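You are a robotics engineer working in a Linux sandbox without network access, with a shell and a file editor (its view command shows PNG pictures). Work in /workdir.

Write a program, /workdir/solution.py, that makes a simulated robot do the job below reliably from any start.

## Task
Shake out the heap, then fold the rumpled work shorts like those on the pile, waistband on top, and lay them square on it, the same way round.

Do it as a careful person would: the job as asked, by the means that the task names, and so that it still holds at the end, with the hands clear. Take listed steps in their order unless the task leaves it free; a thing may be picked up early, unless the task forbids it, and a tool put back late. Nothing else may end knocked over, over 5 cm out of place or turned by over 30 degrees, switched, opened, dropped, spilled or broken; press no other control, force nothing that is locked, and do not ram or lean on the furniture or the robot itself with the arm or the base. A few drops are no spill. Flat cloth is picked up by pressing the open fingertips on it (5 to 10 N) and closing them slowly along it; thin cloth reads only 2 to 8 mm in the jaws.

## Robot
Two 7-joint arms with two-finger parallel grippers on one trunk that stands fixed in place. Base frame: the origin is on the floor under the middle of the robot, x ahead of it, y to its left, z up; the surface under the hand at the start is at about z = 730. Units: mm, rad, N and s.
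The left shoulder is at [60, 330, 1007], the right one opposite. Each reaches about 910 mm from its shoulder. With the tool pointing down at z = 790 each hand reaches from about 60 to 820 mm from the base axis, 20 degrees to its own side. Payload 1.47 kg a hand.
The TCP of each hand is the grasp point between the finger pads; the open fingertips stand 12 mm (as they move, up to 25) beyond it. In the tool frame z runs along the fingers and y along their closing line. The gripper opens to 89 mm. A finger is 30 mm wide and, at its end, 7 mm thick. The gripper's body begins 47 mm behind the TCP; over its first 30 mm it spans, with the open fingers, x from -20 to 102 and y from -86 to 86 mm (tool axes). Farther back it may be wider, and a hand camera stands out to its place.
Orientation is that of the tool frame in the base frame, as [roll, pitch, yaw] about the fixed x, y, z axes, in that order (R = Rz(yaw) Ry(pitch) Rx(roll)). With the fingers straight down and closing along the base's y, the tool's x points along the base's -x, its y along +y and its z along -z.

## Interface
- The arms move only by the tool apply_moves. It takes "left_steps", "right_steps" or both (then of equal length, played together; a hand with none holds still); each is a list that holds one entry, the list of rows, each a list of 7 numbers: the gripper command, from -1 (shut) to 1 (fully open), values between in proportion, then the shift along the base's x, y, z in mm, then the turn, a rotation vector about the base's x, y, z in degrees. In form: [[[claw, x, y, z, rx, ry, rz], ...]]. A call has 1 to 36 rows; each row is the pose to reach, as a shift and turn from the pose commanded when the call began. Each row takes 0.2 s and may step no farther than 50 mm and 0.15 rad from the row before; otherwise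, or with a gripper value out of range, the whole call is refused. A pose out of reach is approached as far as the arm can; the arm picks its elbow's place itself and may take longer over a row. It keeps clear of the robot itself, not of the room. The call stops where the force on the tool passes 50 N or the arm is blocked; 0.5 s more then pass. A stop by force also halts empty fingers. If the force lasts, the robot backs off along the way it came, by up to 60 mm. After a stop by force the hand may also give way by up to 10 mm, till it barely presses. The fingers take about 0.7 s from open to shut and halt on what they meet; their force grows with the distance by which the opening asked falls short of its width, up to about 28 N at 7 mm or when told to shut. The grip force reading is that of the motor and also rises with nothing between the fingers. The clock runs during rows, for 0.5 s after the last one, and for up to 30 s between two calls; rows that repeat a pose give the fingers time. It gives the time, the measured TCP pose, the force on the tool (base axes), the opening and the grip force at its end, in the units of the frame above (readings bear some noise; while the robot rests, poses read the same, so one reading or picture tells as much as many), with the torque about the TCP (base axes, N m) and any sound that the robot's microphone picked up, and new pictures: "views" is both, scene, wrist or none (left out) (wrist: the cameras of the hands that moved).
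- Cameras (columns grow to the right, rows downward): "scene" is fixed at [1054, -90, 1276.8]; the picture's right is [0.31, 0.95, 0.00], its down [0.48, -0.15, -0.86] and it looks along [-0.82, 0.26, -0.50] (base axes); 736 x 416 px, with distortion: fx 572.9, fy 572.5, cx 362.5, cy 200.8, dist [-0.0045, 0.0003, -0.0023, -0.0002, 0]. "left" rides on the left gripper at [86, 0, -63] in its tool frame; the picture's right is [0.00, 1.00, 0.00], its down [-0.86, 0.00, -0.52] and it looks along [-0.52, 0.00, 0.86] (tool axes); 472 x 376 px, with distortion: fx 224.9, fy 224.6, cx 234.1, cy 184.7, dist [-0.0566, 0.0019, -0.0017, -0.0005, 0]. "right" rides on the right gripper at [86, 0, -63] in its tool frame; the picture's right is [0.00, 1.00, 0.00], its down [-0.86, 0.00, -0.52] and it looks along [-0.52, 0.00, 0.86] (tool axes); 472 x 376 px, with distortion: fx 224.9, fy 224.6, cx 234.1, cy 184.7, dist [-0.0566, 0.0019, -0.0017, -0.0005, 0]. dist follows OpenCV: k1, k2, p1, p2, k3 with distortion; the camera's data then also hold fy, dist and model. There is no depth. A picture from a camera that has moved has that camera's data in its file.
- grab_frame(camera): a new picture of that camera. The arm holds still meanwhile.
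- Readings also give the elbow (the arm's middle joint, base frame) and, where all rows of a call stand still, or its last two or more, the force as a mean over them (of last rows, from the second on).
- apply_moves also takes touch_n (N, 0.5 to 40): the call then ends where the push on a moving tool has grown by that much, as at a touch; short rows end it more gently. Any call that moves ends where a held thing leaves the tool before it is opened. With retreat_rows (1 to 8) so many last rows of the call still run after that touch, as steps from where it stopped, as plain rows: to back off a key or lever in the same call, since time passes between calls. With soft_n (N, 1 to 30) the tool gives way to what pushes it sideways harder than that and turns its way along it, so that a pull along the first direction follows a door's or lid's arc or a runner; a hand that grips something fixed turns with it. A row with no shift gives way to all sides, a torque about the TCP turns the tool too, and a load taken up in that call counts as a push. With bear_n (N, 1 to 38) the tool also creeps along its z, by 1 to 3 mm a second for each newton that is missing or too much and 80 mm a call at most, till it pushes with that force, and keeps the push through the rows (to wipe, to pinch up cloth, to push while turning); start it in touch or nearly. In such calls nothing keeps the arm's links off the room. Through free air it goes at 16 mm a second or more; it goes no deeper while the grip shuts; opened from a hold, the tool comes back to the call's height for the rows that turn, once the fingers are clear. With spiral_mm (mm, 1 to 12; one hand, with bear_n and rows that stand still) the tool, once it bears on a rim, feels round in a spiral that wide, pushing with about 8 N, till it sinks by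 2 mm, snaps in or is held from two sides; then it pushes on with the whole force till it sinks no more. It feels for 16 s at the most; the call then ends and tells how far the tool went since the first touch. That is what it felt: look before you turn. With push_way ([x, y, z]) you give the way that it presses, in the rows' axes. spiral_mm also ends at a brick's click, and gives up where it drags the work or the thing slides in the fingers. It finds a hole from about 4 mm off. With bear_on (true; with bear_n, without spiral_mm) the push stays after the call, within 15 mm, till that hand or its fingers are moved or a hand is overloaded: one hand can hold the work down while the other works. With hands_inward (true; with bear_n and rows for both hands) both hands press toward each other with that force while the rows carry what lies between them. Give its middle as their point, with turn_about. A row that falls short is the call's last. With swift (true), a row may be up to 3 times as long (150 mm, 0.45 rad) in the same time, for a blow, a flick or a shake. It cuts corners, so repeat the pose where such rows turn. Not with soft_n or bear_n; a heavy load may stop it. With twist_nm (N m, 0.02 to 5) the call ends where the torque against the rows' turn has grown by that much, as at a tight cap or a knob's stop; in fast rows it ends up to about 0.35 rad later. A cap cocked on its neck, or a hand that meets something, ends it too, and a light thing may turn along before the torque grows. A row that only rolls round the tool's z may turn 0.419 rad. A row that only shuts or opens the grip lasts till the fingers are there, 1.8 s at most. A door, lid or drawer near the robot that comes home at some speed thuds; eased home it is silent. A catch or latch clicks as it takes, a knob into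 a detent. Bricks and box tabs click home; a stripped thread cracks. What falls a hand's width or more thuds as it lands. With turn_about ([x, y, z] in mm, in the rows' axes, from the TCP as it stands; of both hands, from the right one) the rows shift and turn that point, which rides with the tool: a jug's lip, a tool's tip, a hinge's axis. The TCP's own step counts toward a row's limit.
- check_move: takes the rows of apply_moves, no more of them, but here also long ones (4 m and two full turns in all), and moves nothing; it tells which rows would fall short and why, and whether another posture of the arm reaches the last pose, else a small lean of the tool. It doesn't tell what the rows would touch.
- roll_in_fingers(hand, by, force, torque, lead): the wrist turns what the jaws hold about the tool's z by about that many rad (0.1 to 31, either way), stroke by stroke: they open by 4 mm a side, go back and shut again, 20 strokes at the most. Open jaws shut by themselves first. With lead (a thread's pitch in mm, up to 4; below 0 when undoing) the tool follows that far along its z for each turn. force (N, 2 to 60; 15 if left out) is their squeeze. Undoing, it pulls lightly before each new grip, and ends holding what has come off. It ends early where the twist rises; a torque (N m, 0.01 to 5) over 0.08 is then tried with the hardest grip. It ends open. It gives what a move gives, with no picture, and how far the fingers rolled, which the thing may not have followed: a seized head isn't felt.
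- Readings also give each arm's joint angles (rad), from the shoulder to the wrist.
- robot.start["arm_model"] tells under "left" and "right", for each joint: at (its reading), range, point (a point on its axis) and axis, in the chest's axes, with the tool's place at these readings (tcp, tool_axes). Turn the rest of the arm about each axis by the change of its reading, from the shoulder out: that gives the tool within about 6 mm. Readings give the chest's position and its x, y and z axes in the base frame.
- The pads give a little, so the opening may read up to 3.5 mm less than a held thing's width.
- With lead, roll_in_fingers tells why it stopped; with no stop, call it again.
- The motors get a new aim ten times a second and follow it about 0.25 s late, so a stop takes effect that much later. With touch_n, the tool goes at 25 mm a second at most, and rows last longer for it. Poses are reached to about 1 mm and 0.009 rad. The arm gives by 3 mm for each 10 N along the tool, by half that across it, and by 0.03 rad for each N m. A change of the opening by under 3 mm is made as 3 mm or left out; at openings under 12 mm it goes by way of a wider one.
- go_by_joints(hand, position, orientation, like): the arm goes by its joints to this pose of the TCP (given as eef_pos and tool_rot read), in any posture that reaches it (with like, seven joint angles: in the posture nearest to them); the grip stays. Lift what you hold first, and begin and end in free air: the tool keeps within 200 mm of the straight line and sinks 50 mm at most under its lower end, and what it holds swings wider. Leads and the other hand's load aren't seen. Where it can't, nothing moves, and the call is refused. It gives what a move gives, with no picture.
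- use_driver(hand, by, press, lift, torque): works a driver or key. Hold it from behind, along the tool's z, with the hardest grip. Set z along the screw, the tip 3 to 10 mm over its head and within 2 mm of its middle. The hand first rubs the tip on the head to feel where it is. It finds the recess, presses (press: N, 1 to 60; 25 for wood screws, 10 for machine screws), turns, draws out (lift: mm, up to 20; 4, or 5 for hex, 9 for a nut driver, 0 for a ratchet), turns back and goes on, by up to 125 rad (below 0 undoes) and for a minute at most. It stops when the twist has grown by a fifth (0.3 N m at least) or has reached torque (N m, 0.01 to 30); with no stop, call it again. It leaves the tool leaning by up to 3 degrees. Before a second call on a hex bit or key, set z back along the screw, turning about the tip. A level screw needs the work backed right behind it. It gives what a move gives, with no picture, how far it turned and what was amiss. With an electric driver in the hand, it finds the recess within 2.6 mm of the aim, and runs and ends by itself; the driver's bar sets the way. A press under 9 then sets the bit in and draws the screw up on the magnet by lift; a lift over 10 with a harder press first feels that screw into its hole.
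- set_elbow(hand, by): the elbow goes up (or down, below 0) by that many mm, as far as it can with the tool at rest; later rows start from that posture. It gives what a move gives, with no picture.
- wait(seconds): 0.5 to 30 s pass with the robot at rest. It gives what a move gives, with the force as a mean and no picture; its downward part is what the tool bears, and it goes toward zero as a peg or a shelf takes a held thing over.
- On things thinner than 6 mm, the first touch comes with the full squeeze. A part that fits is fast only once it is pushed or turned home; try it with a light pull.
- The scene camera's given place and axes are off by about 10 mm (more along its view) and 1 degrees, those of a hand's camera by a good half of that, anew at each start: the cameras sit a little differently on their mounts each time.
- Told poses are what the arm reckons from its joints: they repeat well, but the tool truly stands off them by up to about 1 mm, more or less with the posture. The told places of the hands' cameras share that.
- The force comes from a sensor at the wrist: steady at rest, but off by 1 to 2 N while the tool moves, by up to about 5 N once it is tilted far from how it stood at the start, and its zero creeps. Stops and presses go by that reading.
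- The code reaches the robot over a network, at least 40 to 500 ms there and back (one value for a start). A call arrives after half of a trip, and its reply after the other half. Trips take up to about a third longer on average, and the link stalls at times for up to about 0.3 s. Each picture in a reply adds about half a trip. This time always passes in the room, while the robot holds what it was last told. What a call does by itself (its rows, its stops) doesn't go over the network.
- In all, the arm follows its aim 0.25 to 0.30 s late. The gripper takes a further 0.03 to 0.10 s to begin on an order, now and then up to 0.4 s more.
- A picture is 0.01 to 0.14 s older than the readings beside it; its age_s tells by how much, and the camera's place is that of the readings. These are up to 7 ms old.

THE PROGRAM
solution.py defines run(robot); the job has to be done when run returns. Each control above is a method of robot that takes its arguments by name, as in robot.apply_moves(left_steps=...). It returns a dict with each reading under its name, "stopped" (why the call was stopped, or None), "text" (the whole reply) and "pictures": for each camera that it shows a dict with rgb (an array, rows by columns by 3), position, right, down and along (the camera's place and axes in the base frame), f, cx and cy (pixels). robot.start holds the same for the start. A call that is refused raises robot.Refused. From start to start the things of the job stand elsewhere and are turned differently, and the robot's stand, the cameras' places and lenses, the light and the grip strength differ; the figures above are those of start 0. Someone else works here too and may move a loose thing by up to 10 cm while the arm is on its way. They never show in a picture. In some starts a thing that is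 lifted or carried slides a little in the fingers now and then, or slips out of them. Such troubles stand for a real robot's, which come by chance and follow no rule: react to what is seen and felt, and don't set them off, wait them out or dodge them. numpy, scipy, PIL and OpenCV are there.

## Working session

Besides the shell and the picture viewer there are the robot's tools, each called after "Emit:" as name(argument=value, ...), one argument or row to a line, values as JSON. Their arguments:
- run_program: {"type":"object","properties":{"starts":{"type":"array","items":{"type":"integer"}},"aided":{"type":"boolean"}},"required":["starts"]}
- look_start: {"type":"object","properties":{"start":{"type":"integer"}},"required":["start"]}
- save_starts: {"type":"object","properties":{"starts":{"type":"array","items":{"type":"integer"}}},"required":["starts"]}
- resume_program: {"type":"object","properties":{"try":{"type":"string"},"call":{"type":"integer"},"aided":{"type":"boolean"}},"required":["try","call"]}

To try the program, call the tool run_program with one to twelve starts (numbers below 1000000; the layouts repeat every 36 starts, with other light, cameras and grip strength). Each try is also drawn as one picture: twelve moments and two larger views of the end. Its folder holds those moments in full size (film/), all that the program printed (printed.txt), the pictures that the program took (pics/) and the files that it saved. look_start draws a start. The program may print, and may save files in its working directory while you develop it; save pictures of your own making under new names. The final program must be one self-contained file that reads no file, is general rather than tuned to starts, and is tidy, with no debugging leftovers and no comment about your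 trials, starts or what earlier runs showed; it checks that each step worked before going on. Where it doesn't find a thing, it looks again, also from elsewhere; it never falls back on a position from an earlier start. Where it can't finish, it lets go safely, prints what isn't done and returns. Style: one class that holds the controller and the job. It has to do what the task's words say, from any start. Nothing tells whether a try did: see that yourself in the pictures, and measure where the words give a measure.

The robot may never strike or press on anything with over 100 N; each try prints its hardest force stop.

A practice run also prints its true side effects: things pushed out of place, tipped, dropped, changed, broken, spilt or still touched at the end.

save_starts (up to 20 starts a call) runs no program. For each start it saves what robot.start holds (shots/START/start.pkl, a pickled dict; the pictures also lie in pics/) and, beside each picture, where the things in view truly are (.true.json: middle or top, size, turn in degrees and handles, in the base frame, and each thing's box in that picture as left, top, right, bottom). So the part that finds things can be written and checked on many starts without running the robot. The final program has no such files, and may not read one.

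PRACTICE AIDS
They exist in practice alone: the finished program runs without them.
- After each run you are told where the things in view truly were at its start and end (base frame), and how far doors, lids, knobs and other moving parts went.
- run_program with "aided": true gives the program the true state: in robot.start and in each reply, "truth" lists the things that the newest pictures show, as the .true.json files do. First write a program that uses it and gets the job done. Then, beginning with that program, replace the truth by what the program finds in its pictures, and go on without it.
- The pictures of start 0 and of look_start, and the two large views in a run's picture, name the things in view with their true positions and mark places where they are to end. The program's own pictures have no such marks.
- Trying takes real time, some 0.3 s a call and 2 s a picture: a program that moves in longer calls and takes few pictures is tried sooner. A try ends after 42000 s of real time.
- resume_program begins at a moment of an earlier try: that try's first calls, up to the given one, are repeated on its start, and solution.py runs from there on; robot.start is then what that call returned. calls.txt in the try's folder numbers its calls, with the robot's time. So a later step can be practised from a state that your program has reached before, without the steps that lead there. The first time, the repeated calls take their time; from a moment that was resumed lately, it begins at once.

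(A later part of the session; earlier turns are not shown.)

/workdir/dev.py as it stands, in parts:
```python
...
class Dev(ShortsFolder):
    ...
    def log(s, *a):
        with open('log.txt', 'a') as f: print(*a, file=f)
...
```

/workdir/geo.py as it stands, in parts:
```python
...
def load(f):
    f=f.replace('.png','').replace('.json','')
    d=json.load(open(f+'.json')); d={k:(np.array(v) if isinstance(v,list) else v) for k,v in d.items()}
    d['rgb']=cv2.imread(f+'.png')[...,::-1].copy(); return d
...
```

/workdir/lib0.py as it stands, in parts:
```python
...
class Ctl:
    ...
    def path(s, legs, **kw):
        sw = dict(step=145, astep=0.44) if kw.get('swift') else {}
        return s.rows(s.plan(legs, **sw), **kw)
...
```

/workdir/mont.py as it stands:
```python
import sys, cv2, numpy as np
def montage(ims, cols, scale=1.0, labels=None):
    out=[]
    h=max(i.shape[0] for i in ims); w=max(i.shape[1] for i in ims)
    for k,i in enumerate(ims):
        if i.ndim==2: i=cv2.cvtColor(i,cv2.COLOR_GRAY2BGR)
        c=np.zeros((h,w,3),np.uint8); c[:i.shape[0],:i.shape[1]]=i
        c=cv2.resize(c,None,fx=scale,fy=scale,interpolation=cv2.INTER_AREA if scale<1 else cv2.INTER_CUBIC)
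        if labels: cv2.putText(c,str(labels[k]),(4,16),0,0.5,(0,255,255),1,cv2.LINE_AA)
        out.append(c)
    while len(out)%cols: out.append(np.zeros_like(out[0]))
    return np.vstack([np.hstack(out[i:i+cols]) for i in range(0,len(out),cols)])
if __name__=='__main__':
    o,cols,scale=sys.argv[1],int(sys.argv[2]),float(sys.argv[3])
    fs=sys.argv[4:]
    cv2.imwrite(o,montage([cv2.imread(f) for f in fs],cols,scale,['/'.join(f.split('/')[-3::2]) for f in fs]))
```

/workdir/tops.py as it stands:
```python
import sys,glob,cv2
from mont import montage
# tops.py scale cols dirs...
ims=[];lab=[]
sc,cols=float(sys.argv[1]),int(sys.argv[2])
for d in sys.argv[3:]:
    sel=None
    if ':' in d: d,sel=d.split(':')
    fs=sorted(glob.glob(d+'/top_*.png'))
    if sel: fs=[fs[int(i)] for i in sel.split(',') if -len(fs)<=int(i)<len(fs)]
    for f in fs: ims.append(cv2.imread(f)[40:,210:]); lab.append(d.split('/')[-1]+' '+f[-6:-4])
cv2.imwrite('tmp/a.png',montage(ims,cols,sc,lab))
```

```bash
cd /workdir && for s in 10 18 23 27 16; do echo "### $s"; awk '/== sides/{p=1} /== final/{p=0} p' runs/025_start$s/log.txt | grep -v '^   true' | sed -E 's/ e-?[0-9]+ q\[[^]]*\]//g; s/np.float64//g; s/ r[0-9]+ / /' | cut -c1-190 | sed -n '2p;6,20p'; done
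```

```text
### 10
== take [[477, 134, 758, -3, 0, 0, -1]]
#118 apply {'bear_n': (8.3)} t342.5 l[480, 135, 758] F[-0.4, 1.7, 8.1] w3.9/29
#119 apply  t343.9 l[477, 134, 779] F[0.3, -0.4, 0.6] w3.9/28
#120 apply  t345.9 l[475, 129, 760] F[-0.5, 0.3, 2.0] w3.9/28
#121 apply  t350.7 r[457, -187, 733] F[-0.6, 0.5, 0.6] w68.4/0
#122 apply  t352.9 r[462, -107, 733] F[-1.0, 0.5, 0.7] w68.4/0
#123 apply  t355.0 r[462, -108, 737] F[-0.8, 0.2, 0.7] w3.3/28
== took 214.40178076576214 3.9 3.3
#124 apply  t358.8 l[470, 129, 1119] F[-0.3, -0.9, -0.9] w3.9/28 r[462, -106, 1104] F[-0.5, 0.5, -0.6] w3.3/28
#125 apply {'swift': True} t362.3 l[471, 129, 1120] F[-0.3, -0.8, -0.9] w3.9/28 r[462, -106, 1104] F[-0.4, 0.8, -0.8] w3.3/29
#126 apply  t366.6 l[672, 527, 1072] F[-0.4, -0.8, -1.0] w3.9/28 r[628, 295, 1057] F[-0.7, 0.5, -0.3] w3.3/28
#127 apply  t371.5 l[487, 565, 908] F[-0.1, -1.4, 0.1] w3.9/28 r[444, 335, 895] F[-0.2, -0.1, -0.2] w3.3/28
#128 apply  t375.4 l[373, 590, 810] F[1.9, -1.6, 3.8] w3.9/28 r[327, 362, 802] F[0.9, 0.5, 1.2] w3.3/28
#129 apply  t378.1 l[372, 590, 812] F[-0.2, 0.0, 0.9] w17.1/0 r[326, 362, 806] F[-0.4, 0.5, 1.1] w17.7/0
#130 apply  t380.7 l[383, 638, 812] F[-0.3, -0.8, 0.4] w17.1/0 r[316, 313, 806] F[-0.8, 0.6, 0.4] w17.7/0
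#131 apply  t385.5 l[397, 707, 1032] F[0.0, -0.6, 0.5] w17.1/0 r[302, 245, 1026] F[-0.1, 0.5, 0.1] w17.7/0
### 18
== take [[476, 123, 758, -6, 0, 0, -1]]
#181 apply {'bear_n': 8} t466.2 l[478, 123, 759] F[-0.3, 1.9, 7.5] w10.5/21
#182 apply  t467.0 l[475, 123, 779] F[-0.1, 0.7, -0.6] w9.8/20
#183 apply  t468.2 l[474, 128, 760] F[-0.4, -0.3, 1.7] w9.8/20
#184 apply  t472.2 r[443, -188, 734] F[1.7, -2.6, -0.4] w65.5/0
#185 apply  t473.7 r[451, -108, 735] F[1.5, -2.8, -0.4] w65.5/0
#186 apply  t475.0 r[451, -107, 738] F[1.3, -2.9, -0.2] w3.9/21
== took 215.27146879229608 9.8 3.9
#187 apply  t478.0 l[470, 129, 1119] F[-0.4, 0.4, -1.3] w9.8/19 r[452, -106, 1104] F[1.7, -2.2, -2.0] w3.9/21
#188 apply {'swift': True} t480.5 l[470, 128, 1119] F[-0.6, 0.4, -1.1] w9.8/20 r[451, -107, 1104] F[1.7, -2.5, -1.7] w3.9/21
#189 apply  t484.6 l[672, 529, 1073] F[-0.1, 0.1, -1.0] w9.8/19 r[630, 296, 1060] F[1.6, -2.1, -1.8] w3.9/21
#190 apply  t489.3 l[487, 568, 908] F[-0.5, -0.1, -0.4] w9.8/21 r[443, 336, 898] F[1.1, -2.0, -0.6] w3.9/21
#191 apply  t492.2 l[374, 591, 810] F[2.2, -0.6, 3.7] w9.8/20 r[327, 363, 806] F[1.3, -0.4, 2.8] w3.9/21
#192 apply  t493.9 l[372, 591, 812] F[-0.4, 0.1, 1.0] w17.2/0 r[327, 362, 808] F[1.1, -1.4, 1.1] w17.2/0
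#193 apply  t495.4 l[382, 640, 812] F[-0.7, 0.3, -0.2] w16.8/0 r[317, 314, 808] F[1.2, -0.7, 0.5] w17.2/0
#194 apply  t498.8 l[396, 708, 1032] F[-0.7, 0.6, 0.3] w16.8/0 r[303, 244, 1028] F[-0.2, 0.0, 0.4] w17.6/0
### 23
== take [[490, 116, 759, -10, 0, 0, -1]]
#122 apply {'bear_n': 8} t305.1 l[492, 117, 760] F[-0.5, 2.9, 8.4] w3.6/24
#123 apply  t305.9 l[489, 117, 780] F[0.4, 0.2, -0.8] w3.6/23
#124 apply  t307.4 l[490, 130, 761] F[-0.4, -1.5, 0.8] w3.6/23
#125 apply  t311.3 r[436, -186, 734] F[0.0, -1.3, -0.2] w68.0/0
#126 apply  t313.6 r[450, -107, 733] F[-0.1, -1.4, -0.7] w68.0/0
#127 apply  t314.8 r[449, -108, 737] F[0.3, -2.9, -1.1] w4.0/23
== took 217.53395011592306 3.6 4.0
#128 apply  t317.9 l[485, 130, 1119] F[-0.2, -0.4, -2.0] w3.6/22 r[450, -107, 1104] F[0.4, -0.9, -1.7] w4.0/23
#129 apply {'swift': True} t320.4 l[486, 130, 1121] F[-0.1, -0.2, -1.8] w3.6/23 r[450, -107, 1103] F[0.1, -0.7, -1.7] w4.0/23
#130 apply  t323.7 l[674, 526, 1074] F[-0.6, -0.5, -1.6] w3.6/23 r[629, 290, 1057] F[0.3, -0.6, -1.8] w4.0/22
#131 apply  t327.8 l[490, 565, 910] F[-0.3, -0.7, -1.1] w3.6/23 r[444, 331, 896] F[0.2, -0.8, -0.8] w4.0/23
#132 apply  t330.7 l[376, 590, 812] F[2.7, -1.1, 3.2] w3.6/23 r[327, 359, 804] F[1.7, -0.1, 1.1] w4.0/24
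#133 apply  t332.6 l[375, 591, 814] F[0.0, 0.5, 0.0] w18.0/0 r[327, 358, 806] F[0.6, -0.3, 1.3] w17.6/0
#134 apply  t334.9 l[386, 639, 814] F[-0.4, -0.3, -0.5] w18.0/0 r[316, 311, 806] F[0.0, -0.5, -0.1] w18.0/0
#135 apply  t338.4 l[400, 708, 1034] F[-0.1, 0.1, -1.2] w18.0/0 r[301, 242, 1027] F[-0.4, -0.3, 1.2] w18.0/0
### 27
== take [[456, 121, 759, -3, 0, 0, -1]]
#173 apply {'bear_n': (8.5)} t479.6 l[458, 146, 755] F[-1.9, -1.1, 7.9] w54.5/2
#174 apply {'bear_n': (8.5)} t482.4 l[458, 122, 760] F[0.6, 2.2, 8.4] w10.4/28
#175 apply  t483.4 l[455, 122, 781] F[0.1, 0.0, -0.1] w7.2/18
#176 apply  t484.9 l[456, 121, 764] F[-0.1, 1.6, 9.2] w7.2/18
#177 apply  t489.0 r[438, -187, 735] F[-0.7, -0.2, 0.5] w66.8/0
#178 apply  t490.8 r[443, -107, 735] F[-0.5, -0.4, 0.8] w66.8/0
#179 apply  t492.3 r[442, -107, 739] F[-0.3, -0.6, 0.5] w4.0/28
== took 206.26198288250447 7.2 4.0
#180 apply  t495.7 l[449, 122, 1119] F[0.4, -0.3, -1.2] w6.8/17 r[442, -106, 1106] F[-0.7, 0.0, -0.5] w4.0/28
#181 apply {'swift': True} t498.5 l[450, 121, 1120] F[0.3, -0.3, -0.8] w6.8/18 r[442, -106, 1105] F[-0.7, -0.1, -0.5] w4.0/28
#182 apply  t502.3 l[673, 520, 1073] F[0.3, -0.2, -0.9] w6.8/18 r[629, 297, 1060] F[-0.6, -0.1, -0.4] w4.0/28
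#183 apply  t506.7 l[489, 559, 909] F[0.1, -0.2, -0.1] w6.8/17 r[443, 337, 898] F[-0.7, -0.1, 0.2] w4.0/28
#184 apply  t510.1 l[367, 585, 811] F[2.2, -1.3, 3.3] w6.8/18 r[319, 366, 805] F[0.2, 0.1, 1.3] w4.0/28
#185 apply  t512.2 l[366, 585, 813] F[0.6, 0.4, 0.5] w17.2/0 r[319, 366, 809] F[-0.3, -0.5, 0.8] w18.0/0
#186 apply  t514.1 l[377, 635, 813] F[0.3, 0.2, 0.3] w17.2/0 r[308, 317, 809] F[-0.6, 0.6, 2.0] w18.0/0
### 16
== take [[456, 102, 758, 0, 0, 0, -1]]
#142 apply {'bear_n': 8} t372.9 l[456, 128, 755] F[-1.7, -0.9, 7.4] w55.2/2
#143 apply {'bear_n': 8} t375.0 l[458, 104, 759] F[0.0, 2.3, 7.6] w3.7/28
#144 apply  t375.9 l[455, 103, 779] F[0.5, -0.2, -0.6] w3.7/28
#145 apply  t377.6 l[454, 118, 761] F[-0.1, -1.7, 1.0] w3.7/28
#146 apply  t382.2 r[455, -189, 735] F[0.7, 1.9, 0.2] w66.7/0
#147 apply  t383.9 r[455, -109, 736] F[0.3, 1.6, -0.1] w66.7/0
#148 apply  t386.2 r[455, -109, 739] F[0.9, 0.5, 0.1] w4.0/28
== took 206.00036135596355 3.7 4.0
#149 apply  t390.2 l[450, 119, 1120] F[0.8, -0.6, -2.3] w3.7/27 r[455, -108, 1105] F[0.7, 2.5, -0.4] w4.0/29
#150 apply {'swift': True} t393.0 l[450, 118, 1119] F[0.8, -0.2, -2.5] w3.7/28 r[456, -108, 1105] F[0.5, 2.3, -0.5] w4.0/27
#151 apply  t396.6 l[669, 517, 1073] F[0.6, -0.4, -2.2] w3.7/28 r[625, 294, 1059] F[1.0, 2.3, -0.8] w4.0/28
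#152 apply  t401.0 l[485, 557, 909] F[0.7, -0.3, -1.1] w3.7/28 r[440, 335, 897] F[0.8, 2.4, -0.1] w4.0/27
#153 apply  t404.5 l[363, 583, 811] F[3.0, -1.0, 2.2] w3.7/28 r[316, 364, 804] F[0.5, 1.7, -0.5] w4.0/28
#154 apply  t406.5 l[362, 583, 813] F[0.2, 0.4, 0.1] w18.3/0 r[316, 364, 807] F[0.4, 1.5, -0.6] w18.0/0
#155 apply  t408.4 l[372, 632, 813] F[0.0, -1.1, 0.1] w18.3/0 r[305, 315, 807] F[0.3, 1.6, -0.3] w18.0/0
```

```bash
cd /workdir && cat > tmp/prof.py <<'E'
import sys,glob,re
for d in sorted(glob.glob('runs/%s_*'%sys.argv[1])):
    out=[];t0=0;r=0;t=0
    for l in open(d+'/log.txt'):
        m=re.search(r' t([\d.]+) r(\d+)',l)
        if l[0]=='#' and m: t=float(m[1]); r+=int(m[2])
        if l.startswith('== saved'):
            tag=l.split(' call')[0].split()[-1]
            out.append('%s %d/%d'%(tag,t-t0,r/60)); t0=t; r=0
    out.append('end %d/%d'%(t-t0,r/60))
    print(d[9:],' | '.join(out))
E
python3 tmp/prof.py 025; python3 tops.py 0.62 6 runs/025_start8 runs/025_start9 runs/025_start24
```

```text
start0 saved 32/2 | one 64/32 | one 36/16 | tips 37/16 | waist 42/24 | halved 33/15 | halved 61/4 | draped 61/21 | end 63/11
start10 saved 41/3 | one 78/31 | tips 46/21 | waist 51/25 | halved 39/22 | halved 56/3 | draped 95/33 | end 70/4
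start15 saved 30/2 | one 70/34 | tips 42/19 | band 44/17 | band 44/24 | tips 49/26 | waist 41/15 | halved 37/9 | end 56/10
start16 saved 34/2 | one 42/32 | one 42/19 | tips 40/20 | tips 47/28 | waist 44/22 | halved 33/10 | halved 65/3 | draped 83/27 | end 156/21
start17 saved 32/2 | one 47/32 | tips 39/20 | band 48/24 | waist 45/25 | halved 37/16 | one 37/16 | end 61/18
start18 saved 29/2 | one 66/31 | tips 44/22 | band 44/17 | one 45/24 | tips 47/29 | tips 47/16 | waist 41/16 | halved 31/8 | halved 46/2 | draped 74/18 | end 59/5
start19 saved 34/2 | one 51/33 | tips 44/21 | band 45/18 | band 50/25 | tips 50/25 | turn 44/15 | waist 48/20 | end 67/17
start23 saved 31/2 | one 69/30 | tips 45/23 | waist 42/17 | halved 32/18 | halved 61/4 | draped 74/31 | end 141/8
start24 saved 31/2 | one 62/33 | one 40/20 | tips 44/27 | tips 51/28 | band 43/19 | band 46/13 | end 88/23
start27 saved 34/2 | one 67/34 | one 42/20 | tips 46/31 | tips 50/28 | waist 44/17 | halved 34/10 | halved 136/9 | draped 81/24 | end 127/10
start8 saved 32/2 | one 41/31 | one 40/20 | tips 43/25 | tips 47/24 | turn 44/21 | tips 55/18 | end 60/19
start9 saved 32/2 | one 41/27 | tips 38/17 | turn 42/16 | band 42/25 | one 41/17 | tips 47/28 | end 63/17
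```

View /workdir/tmp/a.png

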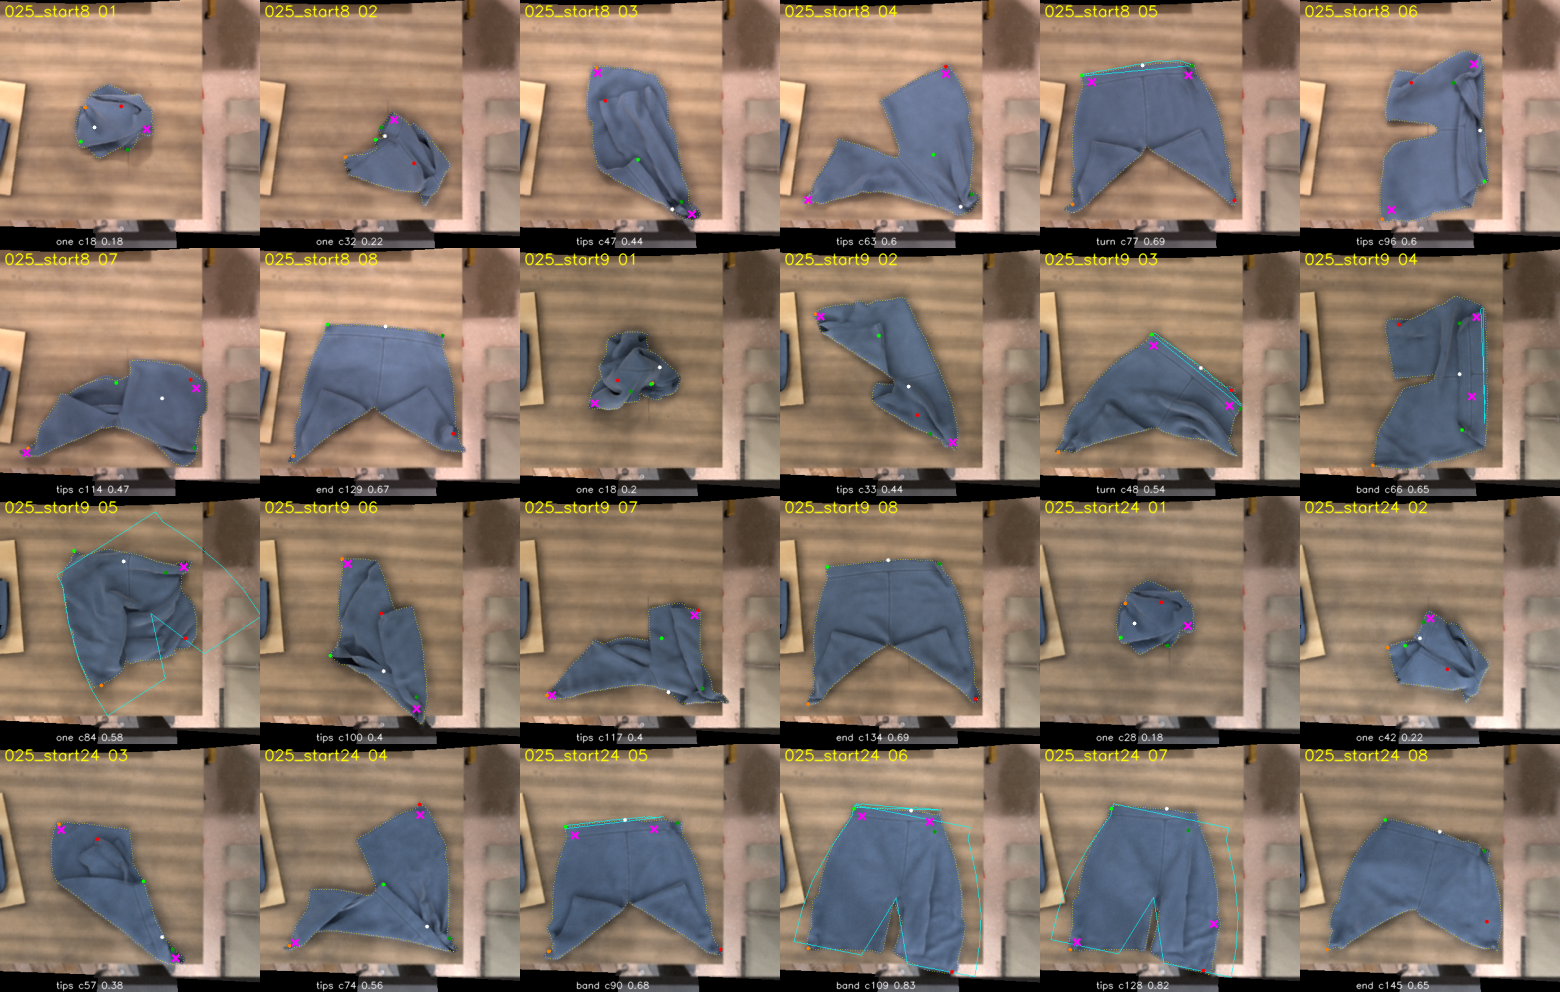

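```bash
cd /workdir && f(){ sed -E 's/ e-?[0-9]+ q\[[^]]*\]//g; s/np.float64//g; s/ r[0-9]+ / /' | cut -c1-200; }; for s in 18 15; do echo "### $s"; grep -v '^   true' runs/025_start$s/log.txt | grep -B3 -A1 'passed its limit' | f; done; for s in 27 23; do echo "### $s"; awk '/saved draped/{p=1} p' runs/025_start$s/log.txt | grep -v '^   true' | f | grep -E -A1 'touch_n|saved|REF' | grep -v '^--' | cut -c1-150; done; echo; echo 27 near;  awk '/half fit/{p=1} /== sides/{p=0} p' runs/025_start27/log.txt | grep -v '^   true' | f | grep -E -A1 'touch_n|saved|REF' | grep -v '^--'| cut -c1-150
```

```text
### 18
#13 apply  t34.3 l[564, 173, 1140] F[0.2, 0.3, 0.1] w88.9/0
#14 apply  t36.3 l[346, 174, 1153] F[-0.1, -0.1, 0.3] w88.9/0
#15 apply  t39.4 l[320, 40, 779] F[-0.1, -0.3, 0.6] w0.0/16
#16 apply {'touch_n': 4} t41.2 l[320, 40, 754] F[-0.2, 0.1, -0.1] w0.0/16 stopped in row 4 (left hand): the force on the tool passed its limit at 50 N (the readings are from after the stop); the comma
#17 apply  t42.6 l[320, 40, 924] F[-0.3, -0.2, 0.5] w0.0/16
### 15
#45 apply  t113.0 l[660, 343, 763] F[0.3, -0.6, 0.3] w59.8/0 r[246, 20, 767] F[-0.2, 0.3, -0.1] w60.5/0
#46 apply {'bear_n': 7.0} t114.5 l[661, 343, 754] F[-0.9, 0.0, 4.5] w60.1/1 r[246, 20, 755] F[-0.1, 0.2, 0.2] w60.5/0
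#47 apply {'bear_n': 7.0} t116.0 l[662, 343, 753] F[0.0, 0.1, 5.9] w60.1/2 r[248, 20, 752] F[1.0, -0.4, 5.2] w61.2/2
#48 apply {'bear_n': 7.0} t118.4 l[663, 341, 758] F[-0.5, 0.3, 1.7] w22.0/1 r[245, 22, 756] F[-0.4, -1.8, 4.0] w22.3/1 stopped in row 3 (right hand): the force on the tool passed its limit at 50 N (th
#49 apply {'bear_n': 7.0} t120.5 l[664, 342, 757] F[0.2, -1.7, 7.5] w4.7/5 r[247, 22, 756] F[-3.1, 0.5, 6.1] w4.0/28
### 27
== saved draped call 194 [440.0, 471.0, 784.0] [455.0, 427.0, 766.0] [456. 428. -12.]
#195 apply  t539.7 l[478, 480, 1096] F[0.0, 0.2, 0.4] w88.8/0 r[477, -258, 1054] F[-0.4, -0.4, 0.8] w88.8/0
#198 apply {'touch_n': 5} t548.6 l[404, 220, 742] F[0.2, 0.2, 0.7] w88.8/0 stopped in row 1 (left hand): the force on the tool changed by as much as w
#199 apply  t550.1 l[402, 220, 872] F[-0.3, 0.4, 0.4] w88.8/0
#203 apply {'touch_n': 5} t564.0 l[401, 246, 754] F[-0.1, -0.1, 1.4] w88.8/0 stopped in row 1 (left hand): the force on the tool changed by as much as
#204 apply  t565.4 l[401, 244, 884] F[0.5, 0.4, 0.3] w88.8/0
#208 apply {'touch_n': 5} t579.5 l[409, 242, 753] F[-0.5, 0.3, 2.4] w89.2/1 stopped in row 1 (left hand): the force on the tool changed by as much as 
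#209 apply  t580.8 l[407, 242, 883] F[0.2, 0.5, 0.6] w88.8/0
#213 apply {'touch_n': 5} t594.8 l[404, 243, 754] F[-0.6, -0.5, 2.2] w89.2/1 stopped in row 1 (left hand): the force on the tool changed by as much as
#214 apply  t596.2 l[403, 244, 882] F[0.3, 0.3, 0.2] w88.8/0
#218 apply {'touch_n': 5} t609.9 l[407, 243, 754] F[-0.5, 0.1, 2.1] w88.8/0 stopped in row 1 (left hand): the force on the tool changed by as much as 
#219 apply  t611.2 l[407, 243, 884] F[0.0, 0.3, 0.1] w88.8/0
#223 apply {'touch_n': 5} t625.3 l[406, 243, 754] F[-0.8, -0.1, 2.0] w89.2/0 stopped in row 1 (left hand): the force on the tool changed by as much as
#224 apply  t626.6 l[405, 243, 882] F[-0.1, 0.7, 0.4] w88.8/0
#228 apply {'touch_n': 5} t640.4 l[405, 243, 753] F[-0.9, -0.3, 2.1] w89.2/0 stopped in row 1 (left hand): the force on the tool changed by as much as
#229 apply  t641.9 l[405, 243, 884] F[0.0, 0.2, 0.5] w88.8/0
#233 apply {'touch_n': 5} t655.7 l[406, 242, 754] F[-0.8, 0.0, 2.0] w88.8/0 stopped in row 1 (left hand): the force on the tool changed by as much as 
#234 apply  t657.1 l[407, 243, 885] F[0.0, 0.2, 0.2] w88.8/0
### 23
== saved draped call 142 [444.0, 465.0, 786.0] [453.0, 427.0, 766.0] [455. 429. -12.]
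#143 apply  t359.0 l[477, 480, 1095] F[-0.5, -0.2, -0.7] w88.8/0 r[479, -260, 1050] F[-0.2, -0.4, 0.8] w88.8/0
#146 apply {'touch_n': 5} t367.4 l[403, 221, 743] F[-0.2, 0.0, 0.3] w88.8/0
#147 apply  t371.6 l[454, 480, 743] F[-0.2, 1.8, 2.0] w88.8/1
#152 apply {'touch_n': 5} t387.5 l[306, 744, 743] F[-0.9, -0.6, 1.3] w88.8/0
#153 apply  t388.9 l[334, 742, 744] F[1.3, -0.2, 1.6] w88.8/0
#158 apply {'touch_n': 5} t406.7 l[309, 751, 744] F[-0.3, 0.4, -0.2] w88.8/0 stopped in row 1 (left hand): the force on the tool changed by as much as
#159 apply  t407.9 l[309, 751, 874] F[-0.4, 0.2, -0.3] w88.8/0
#163 apply {'touch_n': 5} t422.0 l[581, 894, 750] F[-0.5, 0.1, -0.9] w88.8/0
#164 apply  t423.4 l[576, 869, 750] F[-1.1, -0.7, 0.0] w88.8/0
#169 apply {'touch_n': 5} t436.9 l[570, 899, 750] F[-0.5, 0.2, -1.0] w88.8/0
#170 apply  t438.2 l[560, 875, 749] F[-0.6, 0.2, -0.8] w88.8/0
#175 apply {'touch_n': 5} t452.7 l[514, 919, 750] F[-0.5, 0.0, -1.1] w88.8/0
#176 apply  t454.3 l[491, 894, 747] F[-0.7, 0.0, -0.9] w88.8/0
#181 apply {'touch_n': 5} t468.9 l[570, 899, 750] F[-0.4, -0.1, -0.7] w88.8/0
#182 apply  t470.4 l[560, 876, 749] F[-0.6, 0.0, -0.5] w88.8/0
#187 apply {'touch_n': 5} t485.5 l[515, 918, 750] F[-0.4, -0.1, -0.9] w88.8/0
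#188 apply  t487.2 l[492, 894, 748] F[-0.1, 0.3, -1.0] w88.8/0

27 near
#125 apply {'touch_n': 5} t345.6 l[612, 909, 754] F[0.2, -0.3, 0.8] w88.8/0 stopped in row 1 (left hand): the force on the tool changed by as much as 
#126 apply  t347.2 l[611, 909, 885] F[0.5, -0.5, 0.7] w88.8/0
#130 apply {'touch_n': 5} t361.8 l[613, 910, 755] F[0.4, -0.3, 0.7] w88.8/0 stopped in row 1 (left hand): the force on the tool changed by as much as 
#131 apply  t363.3 l[612, 911, 885] F[0.9, -0.6, 1.6] w88.8/0
#135 apply {'touch_n': 5} t377.8 l[614, 911, 755] F[0.4, -0.4, 0.9] w88.8/0 stopped in row 1 (left hand): the force on the tool changed by as much as 
#136 apply  t379.3 l[613, 912, 886] F[0.4, -0.3, 1.1] w88.8/0
#140 apply {'touch_n': 5} t393.9 l[612, 912, 755] F[0.4, -0.3, 0.6] w88.8/0 stopped in row 1 (left hand): the force on the tool changed by as much as 
#141 apply  t396.0 l[613, 912, 884] F[0.4, -0.4, 0.6] w88.8/0
#145 apply {'touch_n': 5} t411.3 l[615, 911, 754] F[0.0, -1.2, 3.7] w88.8/0
#146 apply  t415.8 l[602, 616, 746] F[0.1, 0.3, 0.4] w88.8/0
#151 apply {'touch_n': 5} t432.2 l[611, 637, 747] F[0.0, -0.1, 0.4] w88.8/0
#152 apply  t433.9 l[606, 609, 747] F[0.0, 0.0, 0.3] w88.8/0
#157 apply {'touch_n': 5} t449.0 l[769, 365, 748] F[0.0, 0.0, 0.5] w88.8/0
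#158 apply  t451.6 l[655, 380, 746] F[-0.3, -0.1, 0.4] w88.8/0
== saved tips waist halved call 161 [481.0, 25.0, 734.0] [455.0, 427.0, 766.0] [457. 427. -12.]
#162 apply  t458.8 l[586, 361, 1108] F[0.0, 0.0, 0.3] w88.8/0 r[477, -258, 1052] F[-0.3, 0.1, 0.6] w88.8/0
```

```bash
cd /workdir && python3 tops.py 0.62 6 runs/025_start15 runs/025_start17 runs/025_start19:1,2,3,4,5,6,7,8
```

```text
(no output)
```

View /workdir/tmp/a.png

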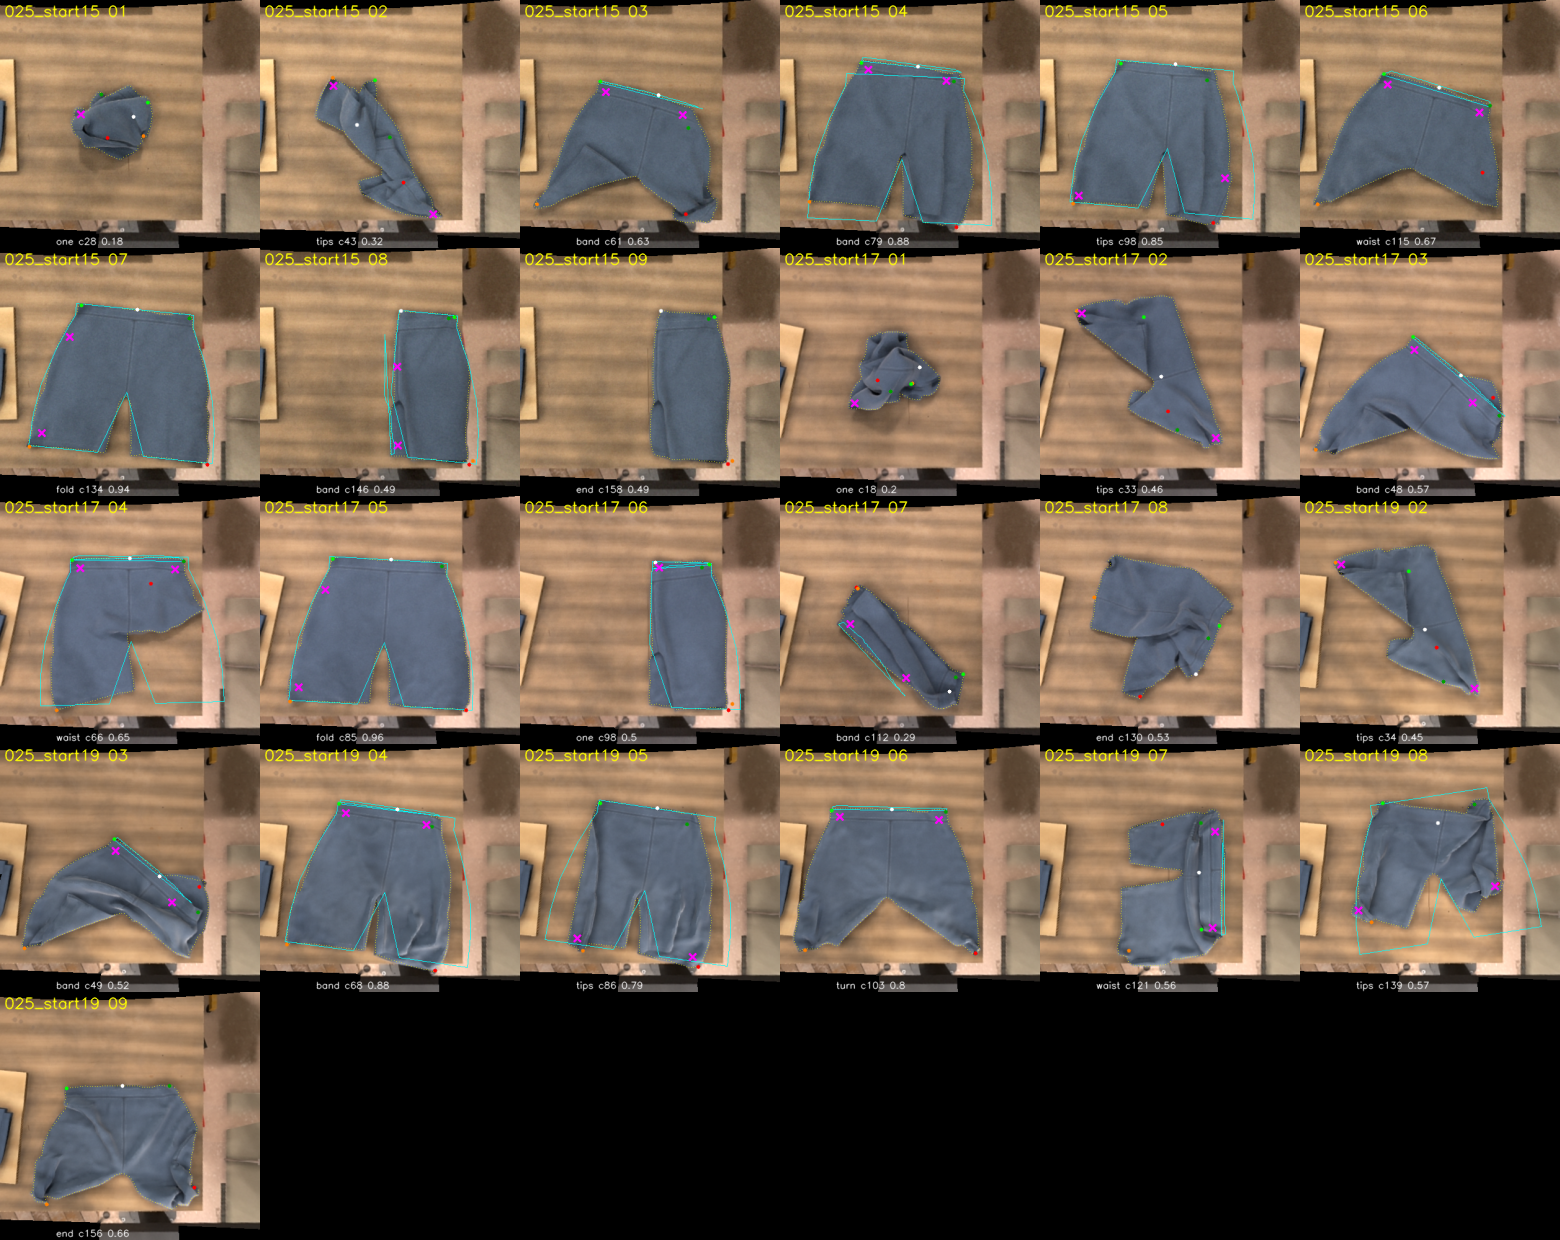

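```bash
cd /workdir && ls runs/025_start10/pics | grep png | tail -42 | tr '\n' ' '; head -c 600 runs/025_start10/calls.txt; grep -n '' runs/025_start10/calls.txt | sed -n '118,124p' | cut -c1-200; grep -h -o '"foot_top_z": \[[^]]*\]' shots/*/pics/*scene.true.json 2>/dev/null| sort | uniq -c | sort -rn | head; ls shots/0 shots/0/pics
```

```text
152_scene.png 153_right.png 153_scene.png 154_right.png 154_scene.png 155_right.png 155_scene.png 156_left.png 156_right.png 156_scene.png 157_left.png 157_right.png 157_scene.png 158_left.png 158_right.png 158_scene.png 159_left.png 159_right.png 159_scene.png 160_left.png 160_right.png 160_scene.png 161_left.png 161_right.png 161_scene.png 162_left.png 162_right.png 162_scene.png 163_left.png 163_right.png 163_scene.png 164_right.png 164_scene.png 166_left.png 167_left.png 169_right.png 177_left.png 178_left.png 184_left.png 185_left.png 191_left.png 192_left.png 1 1.7 s apply_moves
2 7.4 s apply_moves
3 10.9 s go_by_joints
4 12.6 s go_by_joints
5 15.3 s apply_moves
6 19.1 s apply_moves
7 24.6 s apply_moves
8 28.4 s apply_moves
9 31.4 s apply_moves
10 36.9 s apply_moves
11 39.0 s apply_moves
12 41.3 s apply_moves
13 43.5 s apply_moves
14 44.8 s apply_moves
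15 48.0 s apply_moves
16 50.6 s apply_moves
17 54.1 s apply_moves
18 56.6 s apply_moves
19 58.6 s apply_moves
20 62.8 s apply_moves
21 65.9 s apply_moves
22 68.7 s apply_moves
23 70.4 s apply_moves
24 74.7 s apply_moves
25 76.9 s apply_moves
26 79.0 s apply_moves
27 80.3 s apply_moves
28 83.5 s apply118:118 342.5 s apply_moves
119:119 343.9 s apply_moves
120:120 345.9 s apply_moves
121:121 350.7 s apply_moves
122:122 352.9 s apply_moves
123:123 355.0 s apply_moves
124:124 358.8 s apply_moves
     28 "foot_top_z": [758.0, 774.0]
     25 "foot_top_z": [739.0, 760.0]
     24 "foot_top_z": [730.0, 742.0]
shots/0:
pics
start.pkl

shots/0/pics:
000_left.json
000_left.png
000_left.true.json
000_right.json
000_right.png
000_right.true.json
000_scene.json
000_scene.png
000_scene.true.json
```

```bash
cd /workdir && cat > tmp/grip.py <<'E'
# grip.py RUN cam idx... : pictures of the take/drape sequence (idx from the last both-hand drape picture)
import sys,glob,json,cv2,numpy as np
sys.path.insert(0,'/workdir')
from mont import montage
run,cam=sys.argv[1:3]; idx=[int(i) for i in sys.argv[3].split(',')]
ims=[];lb=[]
for s in sys.argv[4:]:
    d='runs/%s_start%s/pics/'%(run,s)
    fs=sorted(glob.glob(d+'*_right.json'))
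    low=[int(f.split('/')[-1][:3]) for f in fs if json.load(open(f))['position'][1]<-150 and json.load(open(f))['position'][2]<800]
    n=low[0]
    for i in idx:
        im=cv2.imread(d+'%03d_%s.png'%(n+i,cam))
        if im is None: im=np.zeros((376,472,3),np.uint8)
        if cam=='scene': im=im[40:,60:680]
        ims.append(np.clip(im*1.3,0,255).astype(np.uint8)); lb.append('%s %d'%(s,n+i))
cv2.imwrite('tmp/a.png',montage(ims,len(idx),min(1,1600/len(idx)/ims[0].shape[1]),lb))
E
cat runs/025_start10/pics/153_right.json | head -c 500; python3 tmp/grip.py 025 right 0,1,2,3,6 10 16 18 23 27
```

```text
{"position": [540.2, -255.2, 738.1], "right": [-0.0056, -0.0751, -0.9972], "down": [-0.883, -0.4677, 0.0401], "along": [-0.4693, 0.8808, -0.0636], "f": 224.9, "cx": 234.1, "cy": 184.7, "fy": 224.6, "dist": [-0.0566, 0.0019, -0.0017, -0.0005, 0], "model": "radial", "age_s": 0.026}
```

View /workdir/tmp/a.png

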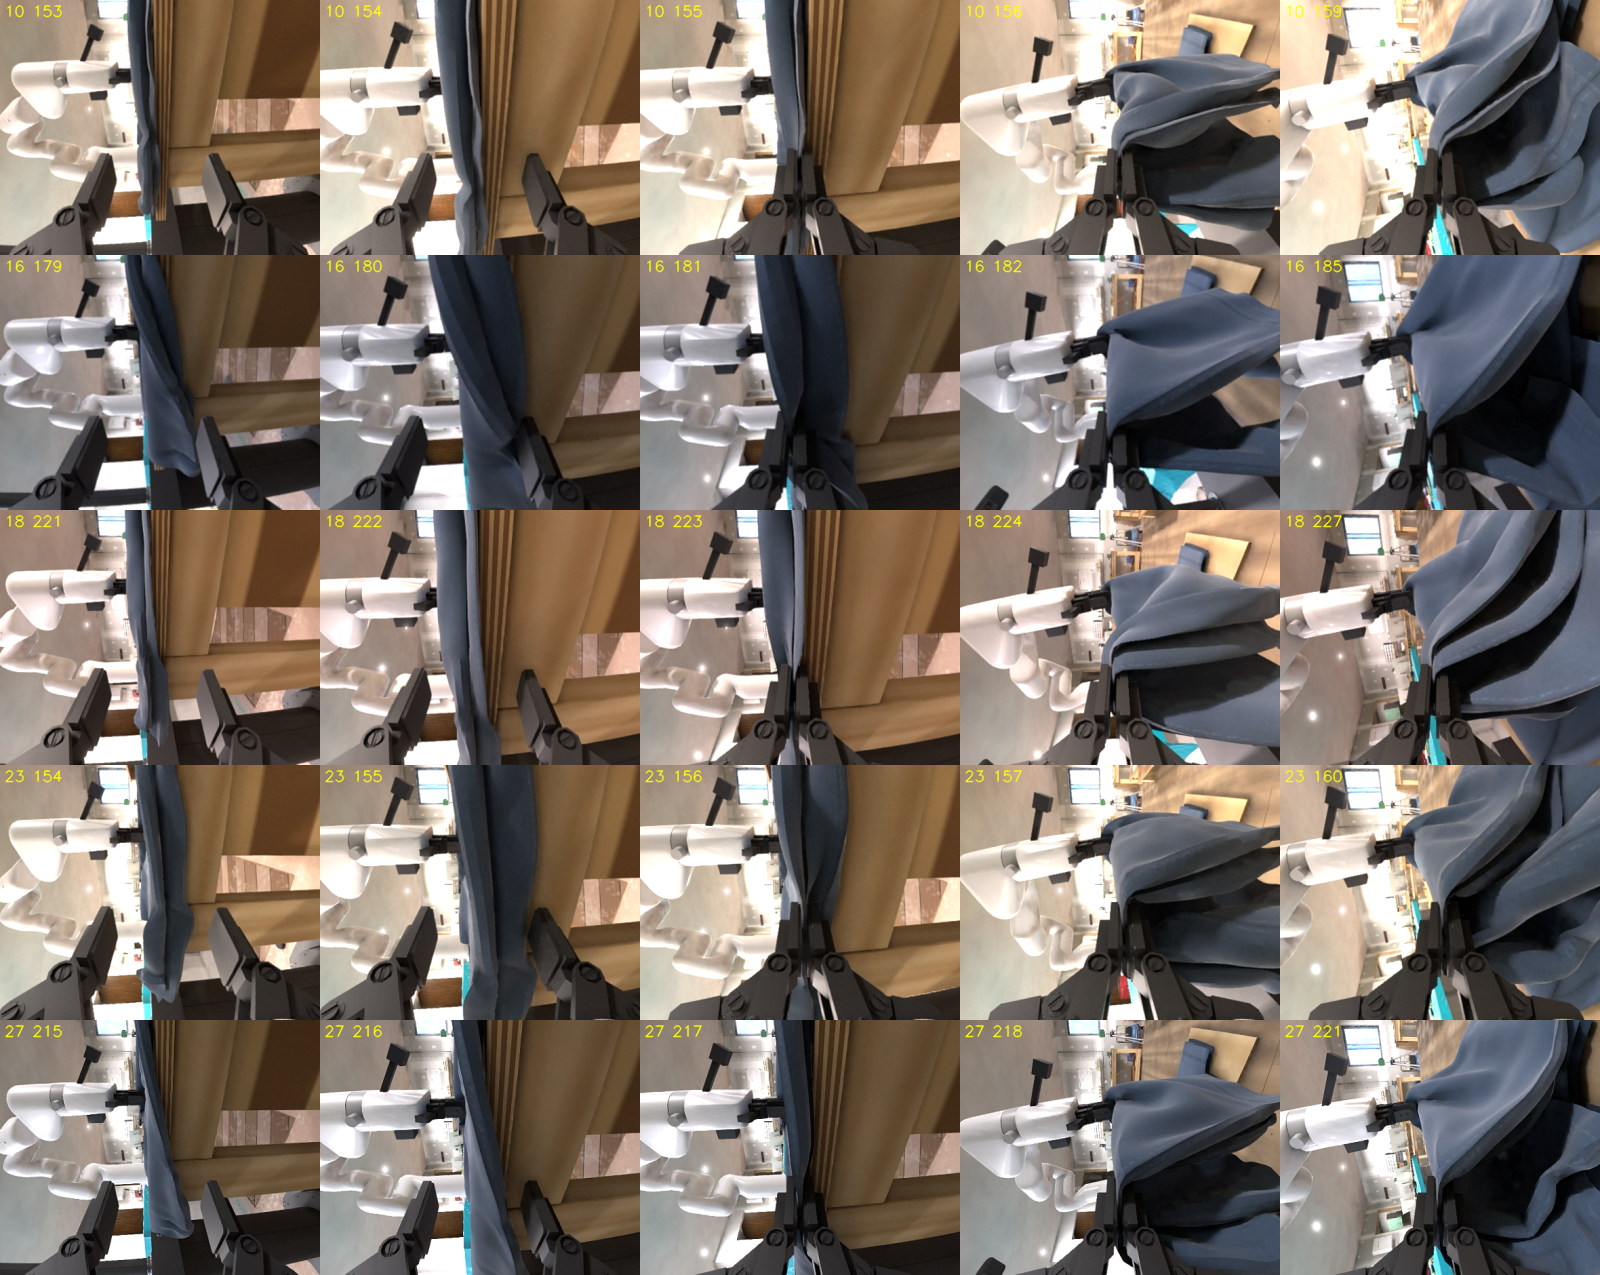

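```bash
cd /workdir && for s in 0 18 10 23 15 16 17 27; do echo "### $s"; awk '/^== fold/{p=1} /saved/{p=0} p' runs/025_start$s/log.txt | grep -v '^   true' | sed -E 's/ e-?[0-9]+ q\[[^]]*\]//g; s/np.float64//g; s/ r[0-9]+ / /; s/apply *//' | cut -c1-150 | (head -1; tail -5) ; done 2>&1 | head -70; python3 - <<'E'
import re
for s in (0,18,10,23,15,16,17,27):
    L=open('/workdir/runs/025_start%d/log.txt'%s).read().split('== fold')[1].split('== saved')[0].split('\n')
    L=[re.sub(r' e-?\d+ q\[[^]]*\]| r\d+ |apply *|np.float64',' ',l)[:140] for l in L if l.startswith('#')]
    print(s); print('\n'.join(L[-5:-1]))
E
```

```text
### 0
== fold [[650, 348, 754, -32, 0, 0, -1], [342, 444, 756, 81, 7, 39, -1]]
### 18
== fold [[653, 349, 754, -28, 0, 0, -1], [342, 447, 756, 78, 8, 39, -1]]
### 10
== fold [[635, 364, 754, -24, 0, 0, -1], [318, 446, 756, 80, 6, 34, -1]]
### 23
== fold [[647, 341, 755, -29, 0, 0, -1], [340, 442, 758, 84, 4, 35, -1]]
### 15
== fold [[652, 354, 754, -30, 0, 0, -1], [342, 445, 756, 81, 6, 40, -1]]
### 16
== fold [[644, 339, 754, -26, 0, 0, -1], [331, 430, 757, 84, 4, 35, -1]]
### 17
== fold [[635, 367, 754, -27, 0, 0, -1], [322, 455, 756, 84, 4, 40, -1]]
### 27
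== fold [[630, 363, 755, -27, 0, 0, -1], [316, 450, 757, 84, 4, 40, -1]]
0
#97  {'bear_n':  (7.835571311085605)} t233.9 l[652, 350, 757] F[0.2, 1.6, 6.9] w2.3/24  r[345, 456, 760] F[-0.5, -0.8, 8.2] w2.9/6 
#98  t235.5 l[650, 350, 777] F[-1.1, 0.3, 0.0] w2.3/23  r[344, 455, 780] F[-0.4, 1.2, 2.5] w2.9/5 
#99  t240.8 l[614, 54, 879] F[-1.0, 0.6, -0.1] w2.3/24  r[302, 72, 916] F[0.5, -0.1, 0.5] w2.9/5 
#100  t243.2 l[603, -44, 762] F[-0.5, 0.8, 1.3] w2.3/24  r[292, -50, 762] F[0.6, 1.5, 6.0] w2.9/5 
18
#147  {'bear_n':  (7.227938779510572)} t386.0 l[655, 352, 756] F[-1.0, 2.2, 7.5] w2.7/5  r[347, 458, 760] F[1.3, -2.8, 7.2] w2.3/21 
#148  t386.8 l[652, 349, 775] F[-1.6, 0.6, -0.2] w2.7/4  r[345, 456, 776] F[1.7, -1.4, 0.0] w2.3/21 
#149  t392.1 l[620, 46, 882] F[-1.3, 0.3, -0.2] w2.7/5  r[304, 64, 929] F[0.5, 0.5, -0.8] w2.3/21 
#150  t394.5 l[609, -55, 761] F[-1.1, -0.1, 1.5] w3.1/6  r[294, -64, 767] F[1.5, 0.8, 0.6] w2.3/21 
10
#84  {'bear_n':  (7.267902190980365)} t242.8 l[635, 366, 756] F[-2.6, 1.7, 6.5] w3.3/9  r[324, 457, 761] F[2.8, -1.8, 7.6] w8.7/18 
#85  t244.1 l[633, 364, 775] F[-3.0, 0.1, 0.1] w3.3/10  r[321, 455, 776] F[1.8, -0.4, -0.4] w8.4/17 
#86  t249.9 l[622, 65, 882] F[-1.4, -0.1, -0.2] w3.3/10  r[304, 60, 927] F[0.8, 0.6, -0.6] w8.1/17 
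#87  t253.0 l[617, -36, 764] F[-2.2, -1.6, 4.4] w3.3/11  r[304, -68, 767] F[1.7, 0.9, 2.6] w8.1/17 
23
#83  {'bear_n': 7.0} t209.5 l[648, 344, 758] F[-0.9, 2.1, 6.7] w3.2/10  r[344, 453, 761] F[2.0, -1.5, 6.4] w4.0/4 
#84  t210.8 l[646, 342, 778] F[-1.4, 0.3, -0.4] w3.2/10  r[341, 452, 779] F[1.6, -0.9, -0.5] w2.4/23 
#85  t215.3 l[616, 44, 881] F[-1.2, 0.4, -0.6] w3.2/10  r[300, 55, 920] F[1.5, -0.3, 0.1] w2.4/23 
#86  t217.7 l[605, -54, 763] F[-0.9, 0.8, 0.2] w3.2/9  r[296, -70, 768] F[0.0, 0.6, 6.7] w2.4/23 
15
#138  {'bear_n':  (7.17401507402095)} t348.5 l[653, 356, 757] F[-3.2, 2.7, 6.9] w3.2/28  r[350, 454, 760] F[3.9, -2.9, 7.0] w3.6/28 
#139  t349.3 l[650, 354, 775] F[-3.7, 1.2, -0.2] w3.2/28  r[347, 452, 777] F[3.5, -1.7, -0.3] w3.2/28 
#140  t353.8 l[622, 51, 888] F[-4.8, 0.0, 0.1] w3.2/28  r[308, 68, 925] F[5.1, -0.1, -1.2] w3.2/28 
#141  t356.3 l[612, -50, 769] F[-4.4, -0.4, 0.8] w3.2/28  r[300, -56, 770] F[5.1, 1.8, 3.2] w3.6/28 
16
#102  t272.4 l[642, 339, 776] F[-1.7, 0.0, -0.6] w2.8/12  r[336, 439, 776] F[2.5, -0.1, -1.1] w3.7/28 
#103  t273.6 l[644, 351, 765] F[-2.5, 0.2, -0.5] w2.8/12  r[337, 451, 766] F[2.6, -0.9, -0.1] w3.7/28 
#104  t277.8 l[626, 53, 880] F[-2.0, -0.3, -0.2] w2.8/12  r[312, 50, 931] F[2.3, 0.7, -0.9] w3.7/28 
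#105  t280.4 l[621, -47, 763] F[-1.1, -1.2, 1.4] w2.8/13  r[310, -81, 769] F[1.0, -0.1, 3.8] w3.7/28 
17
#90  {'bear_n':  (7.220261392648906)} t238.1 l[637, 369, 757] F[-1.1, 2.1, 7.8] w3.2/22  r[329, 469, 759] F[3.2, -3.0, 7.2] w8.0/24 
#91  t239.2 l[634, 368, 776] F[-2.4, 0.7, 0.0] w3.2/21  r[327, 468, 776] F[3.1, -1.3, 0.3] w3.5/24 
#92  t243.5 l[617, 69, 880] F[-2.6, 0.2, 0.4] w3.2/22  r[301, 66, 928] F[2.6, 0.1, -1.1] w3.5/24 
#93  t246.0 l[612, -30, 762] F[-3.5, 0.2, 3.7] w3.2/22  r[300, -62, 767] F[2.8, 0.8, 1.6] w3.5/24 
27
#113  {'bear_n':  (7.234325964592927)} t308.2 l[632, 365, 757] F[-2.1, 2.7, 7.1] w3.2/28  r[322, 462, 761] F[2.8, -1.8, 6.8] w4.0/10 
#114  t309.2 l[629, 363, 776] F[-2.5, 0.4, 0.1] w3.2/28  r[320, 460, 776] F[2.9, -1.5, -0.6] w4.0/9 
#115  t313.6 l[614, 66, 880] F[-2.1, 0.5, 0.2] w3.2/28  r[298, 60, 932] F[2.3, 0.1, -0.6] w4.0/10 
#116  t316.4 l[609, -37, 766] F[-2.0, -1.1, 5.4] w3.2/28  r[297, -71, 770] F[1.8, 0.8, 2.2] w4.0/10 
```

```bash
cd /workdir && cat > tmp/foldfilm.py <<'E'
import sys,glob,json,cv2,numpy as np
sys.path.insert(0,'/workdir')
from mont import montage
run=sys.argv[1]; ims=[];lb=[]
for s in sys.argv[2:]:
    fs=sorted(glob.glob('runs/%s_start%s/pics/*_scene.png'%(run,s)))[1:]
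    n=[int(f.split('/')[-1][:3]) for f in fs]
    k=next((i for i in range(1,len(n)) if n[i]-n[i-1]>1),len(n))
    for f in fs[k-4:k]:
        ims.append(np.clip(cv2.imread(f)[150:400,90:490]*1.4,0,255).astype(np.uint8)); lb.append(s+' '+f[-13:-10])
cv2.imwrite('tmp/a.png',montage(ims,4,1,lb))
E
python3 tmp/foldfilm.py 025 18 10 23 15 17
```

```text
Traceback (most recent call last):
  File "/workdir/tmp/foldfilm.py", line 11, in <module>
    cv2.imwrite('tmp/a.png',montage(ims,4,1,lb))
                            ~~~~~~~^^^^^^^^^^^^
  File "/workdir/mont.py", line 4, in montage
    h=max(i.shape[0] for i in ims); w=max(i.shape[1] for i in ims)
ValueError: max() iterable argument is empty
```

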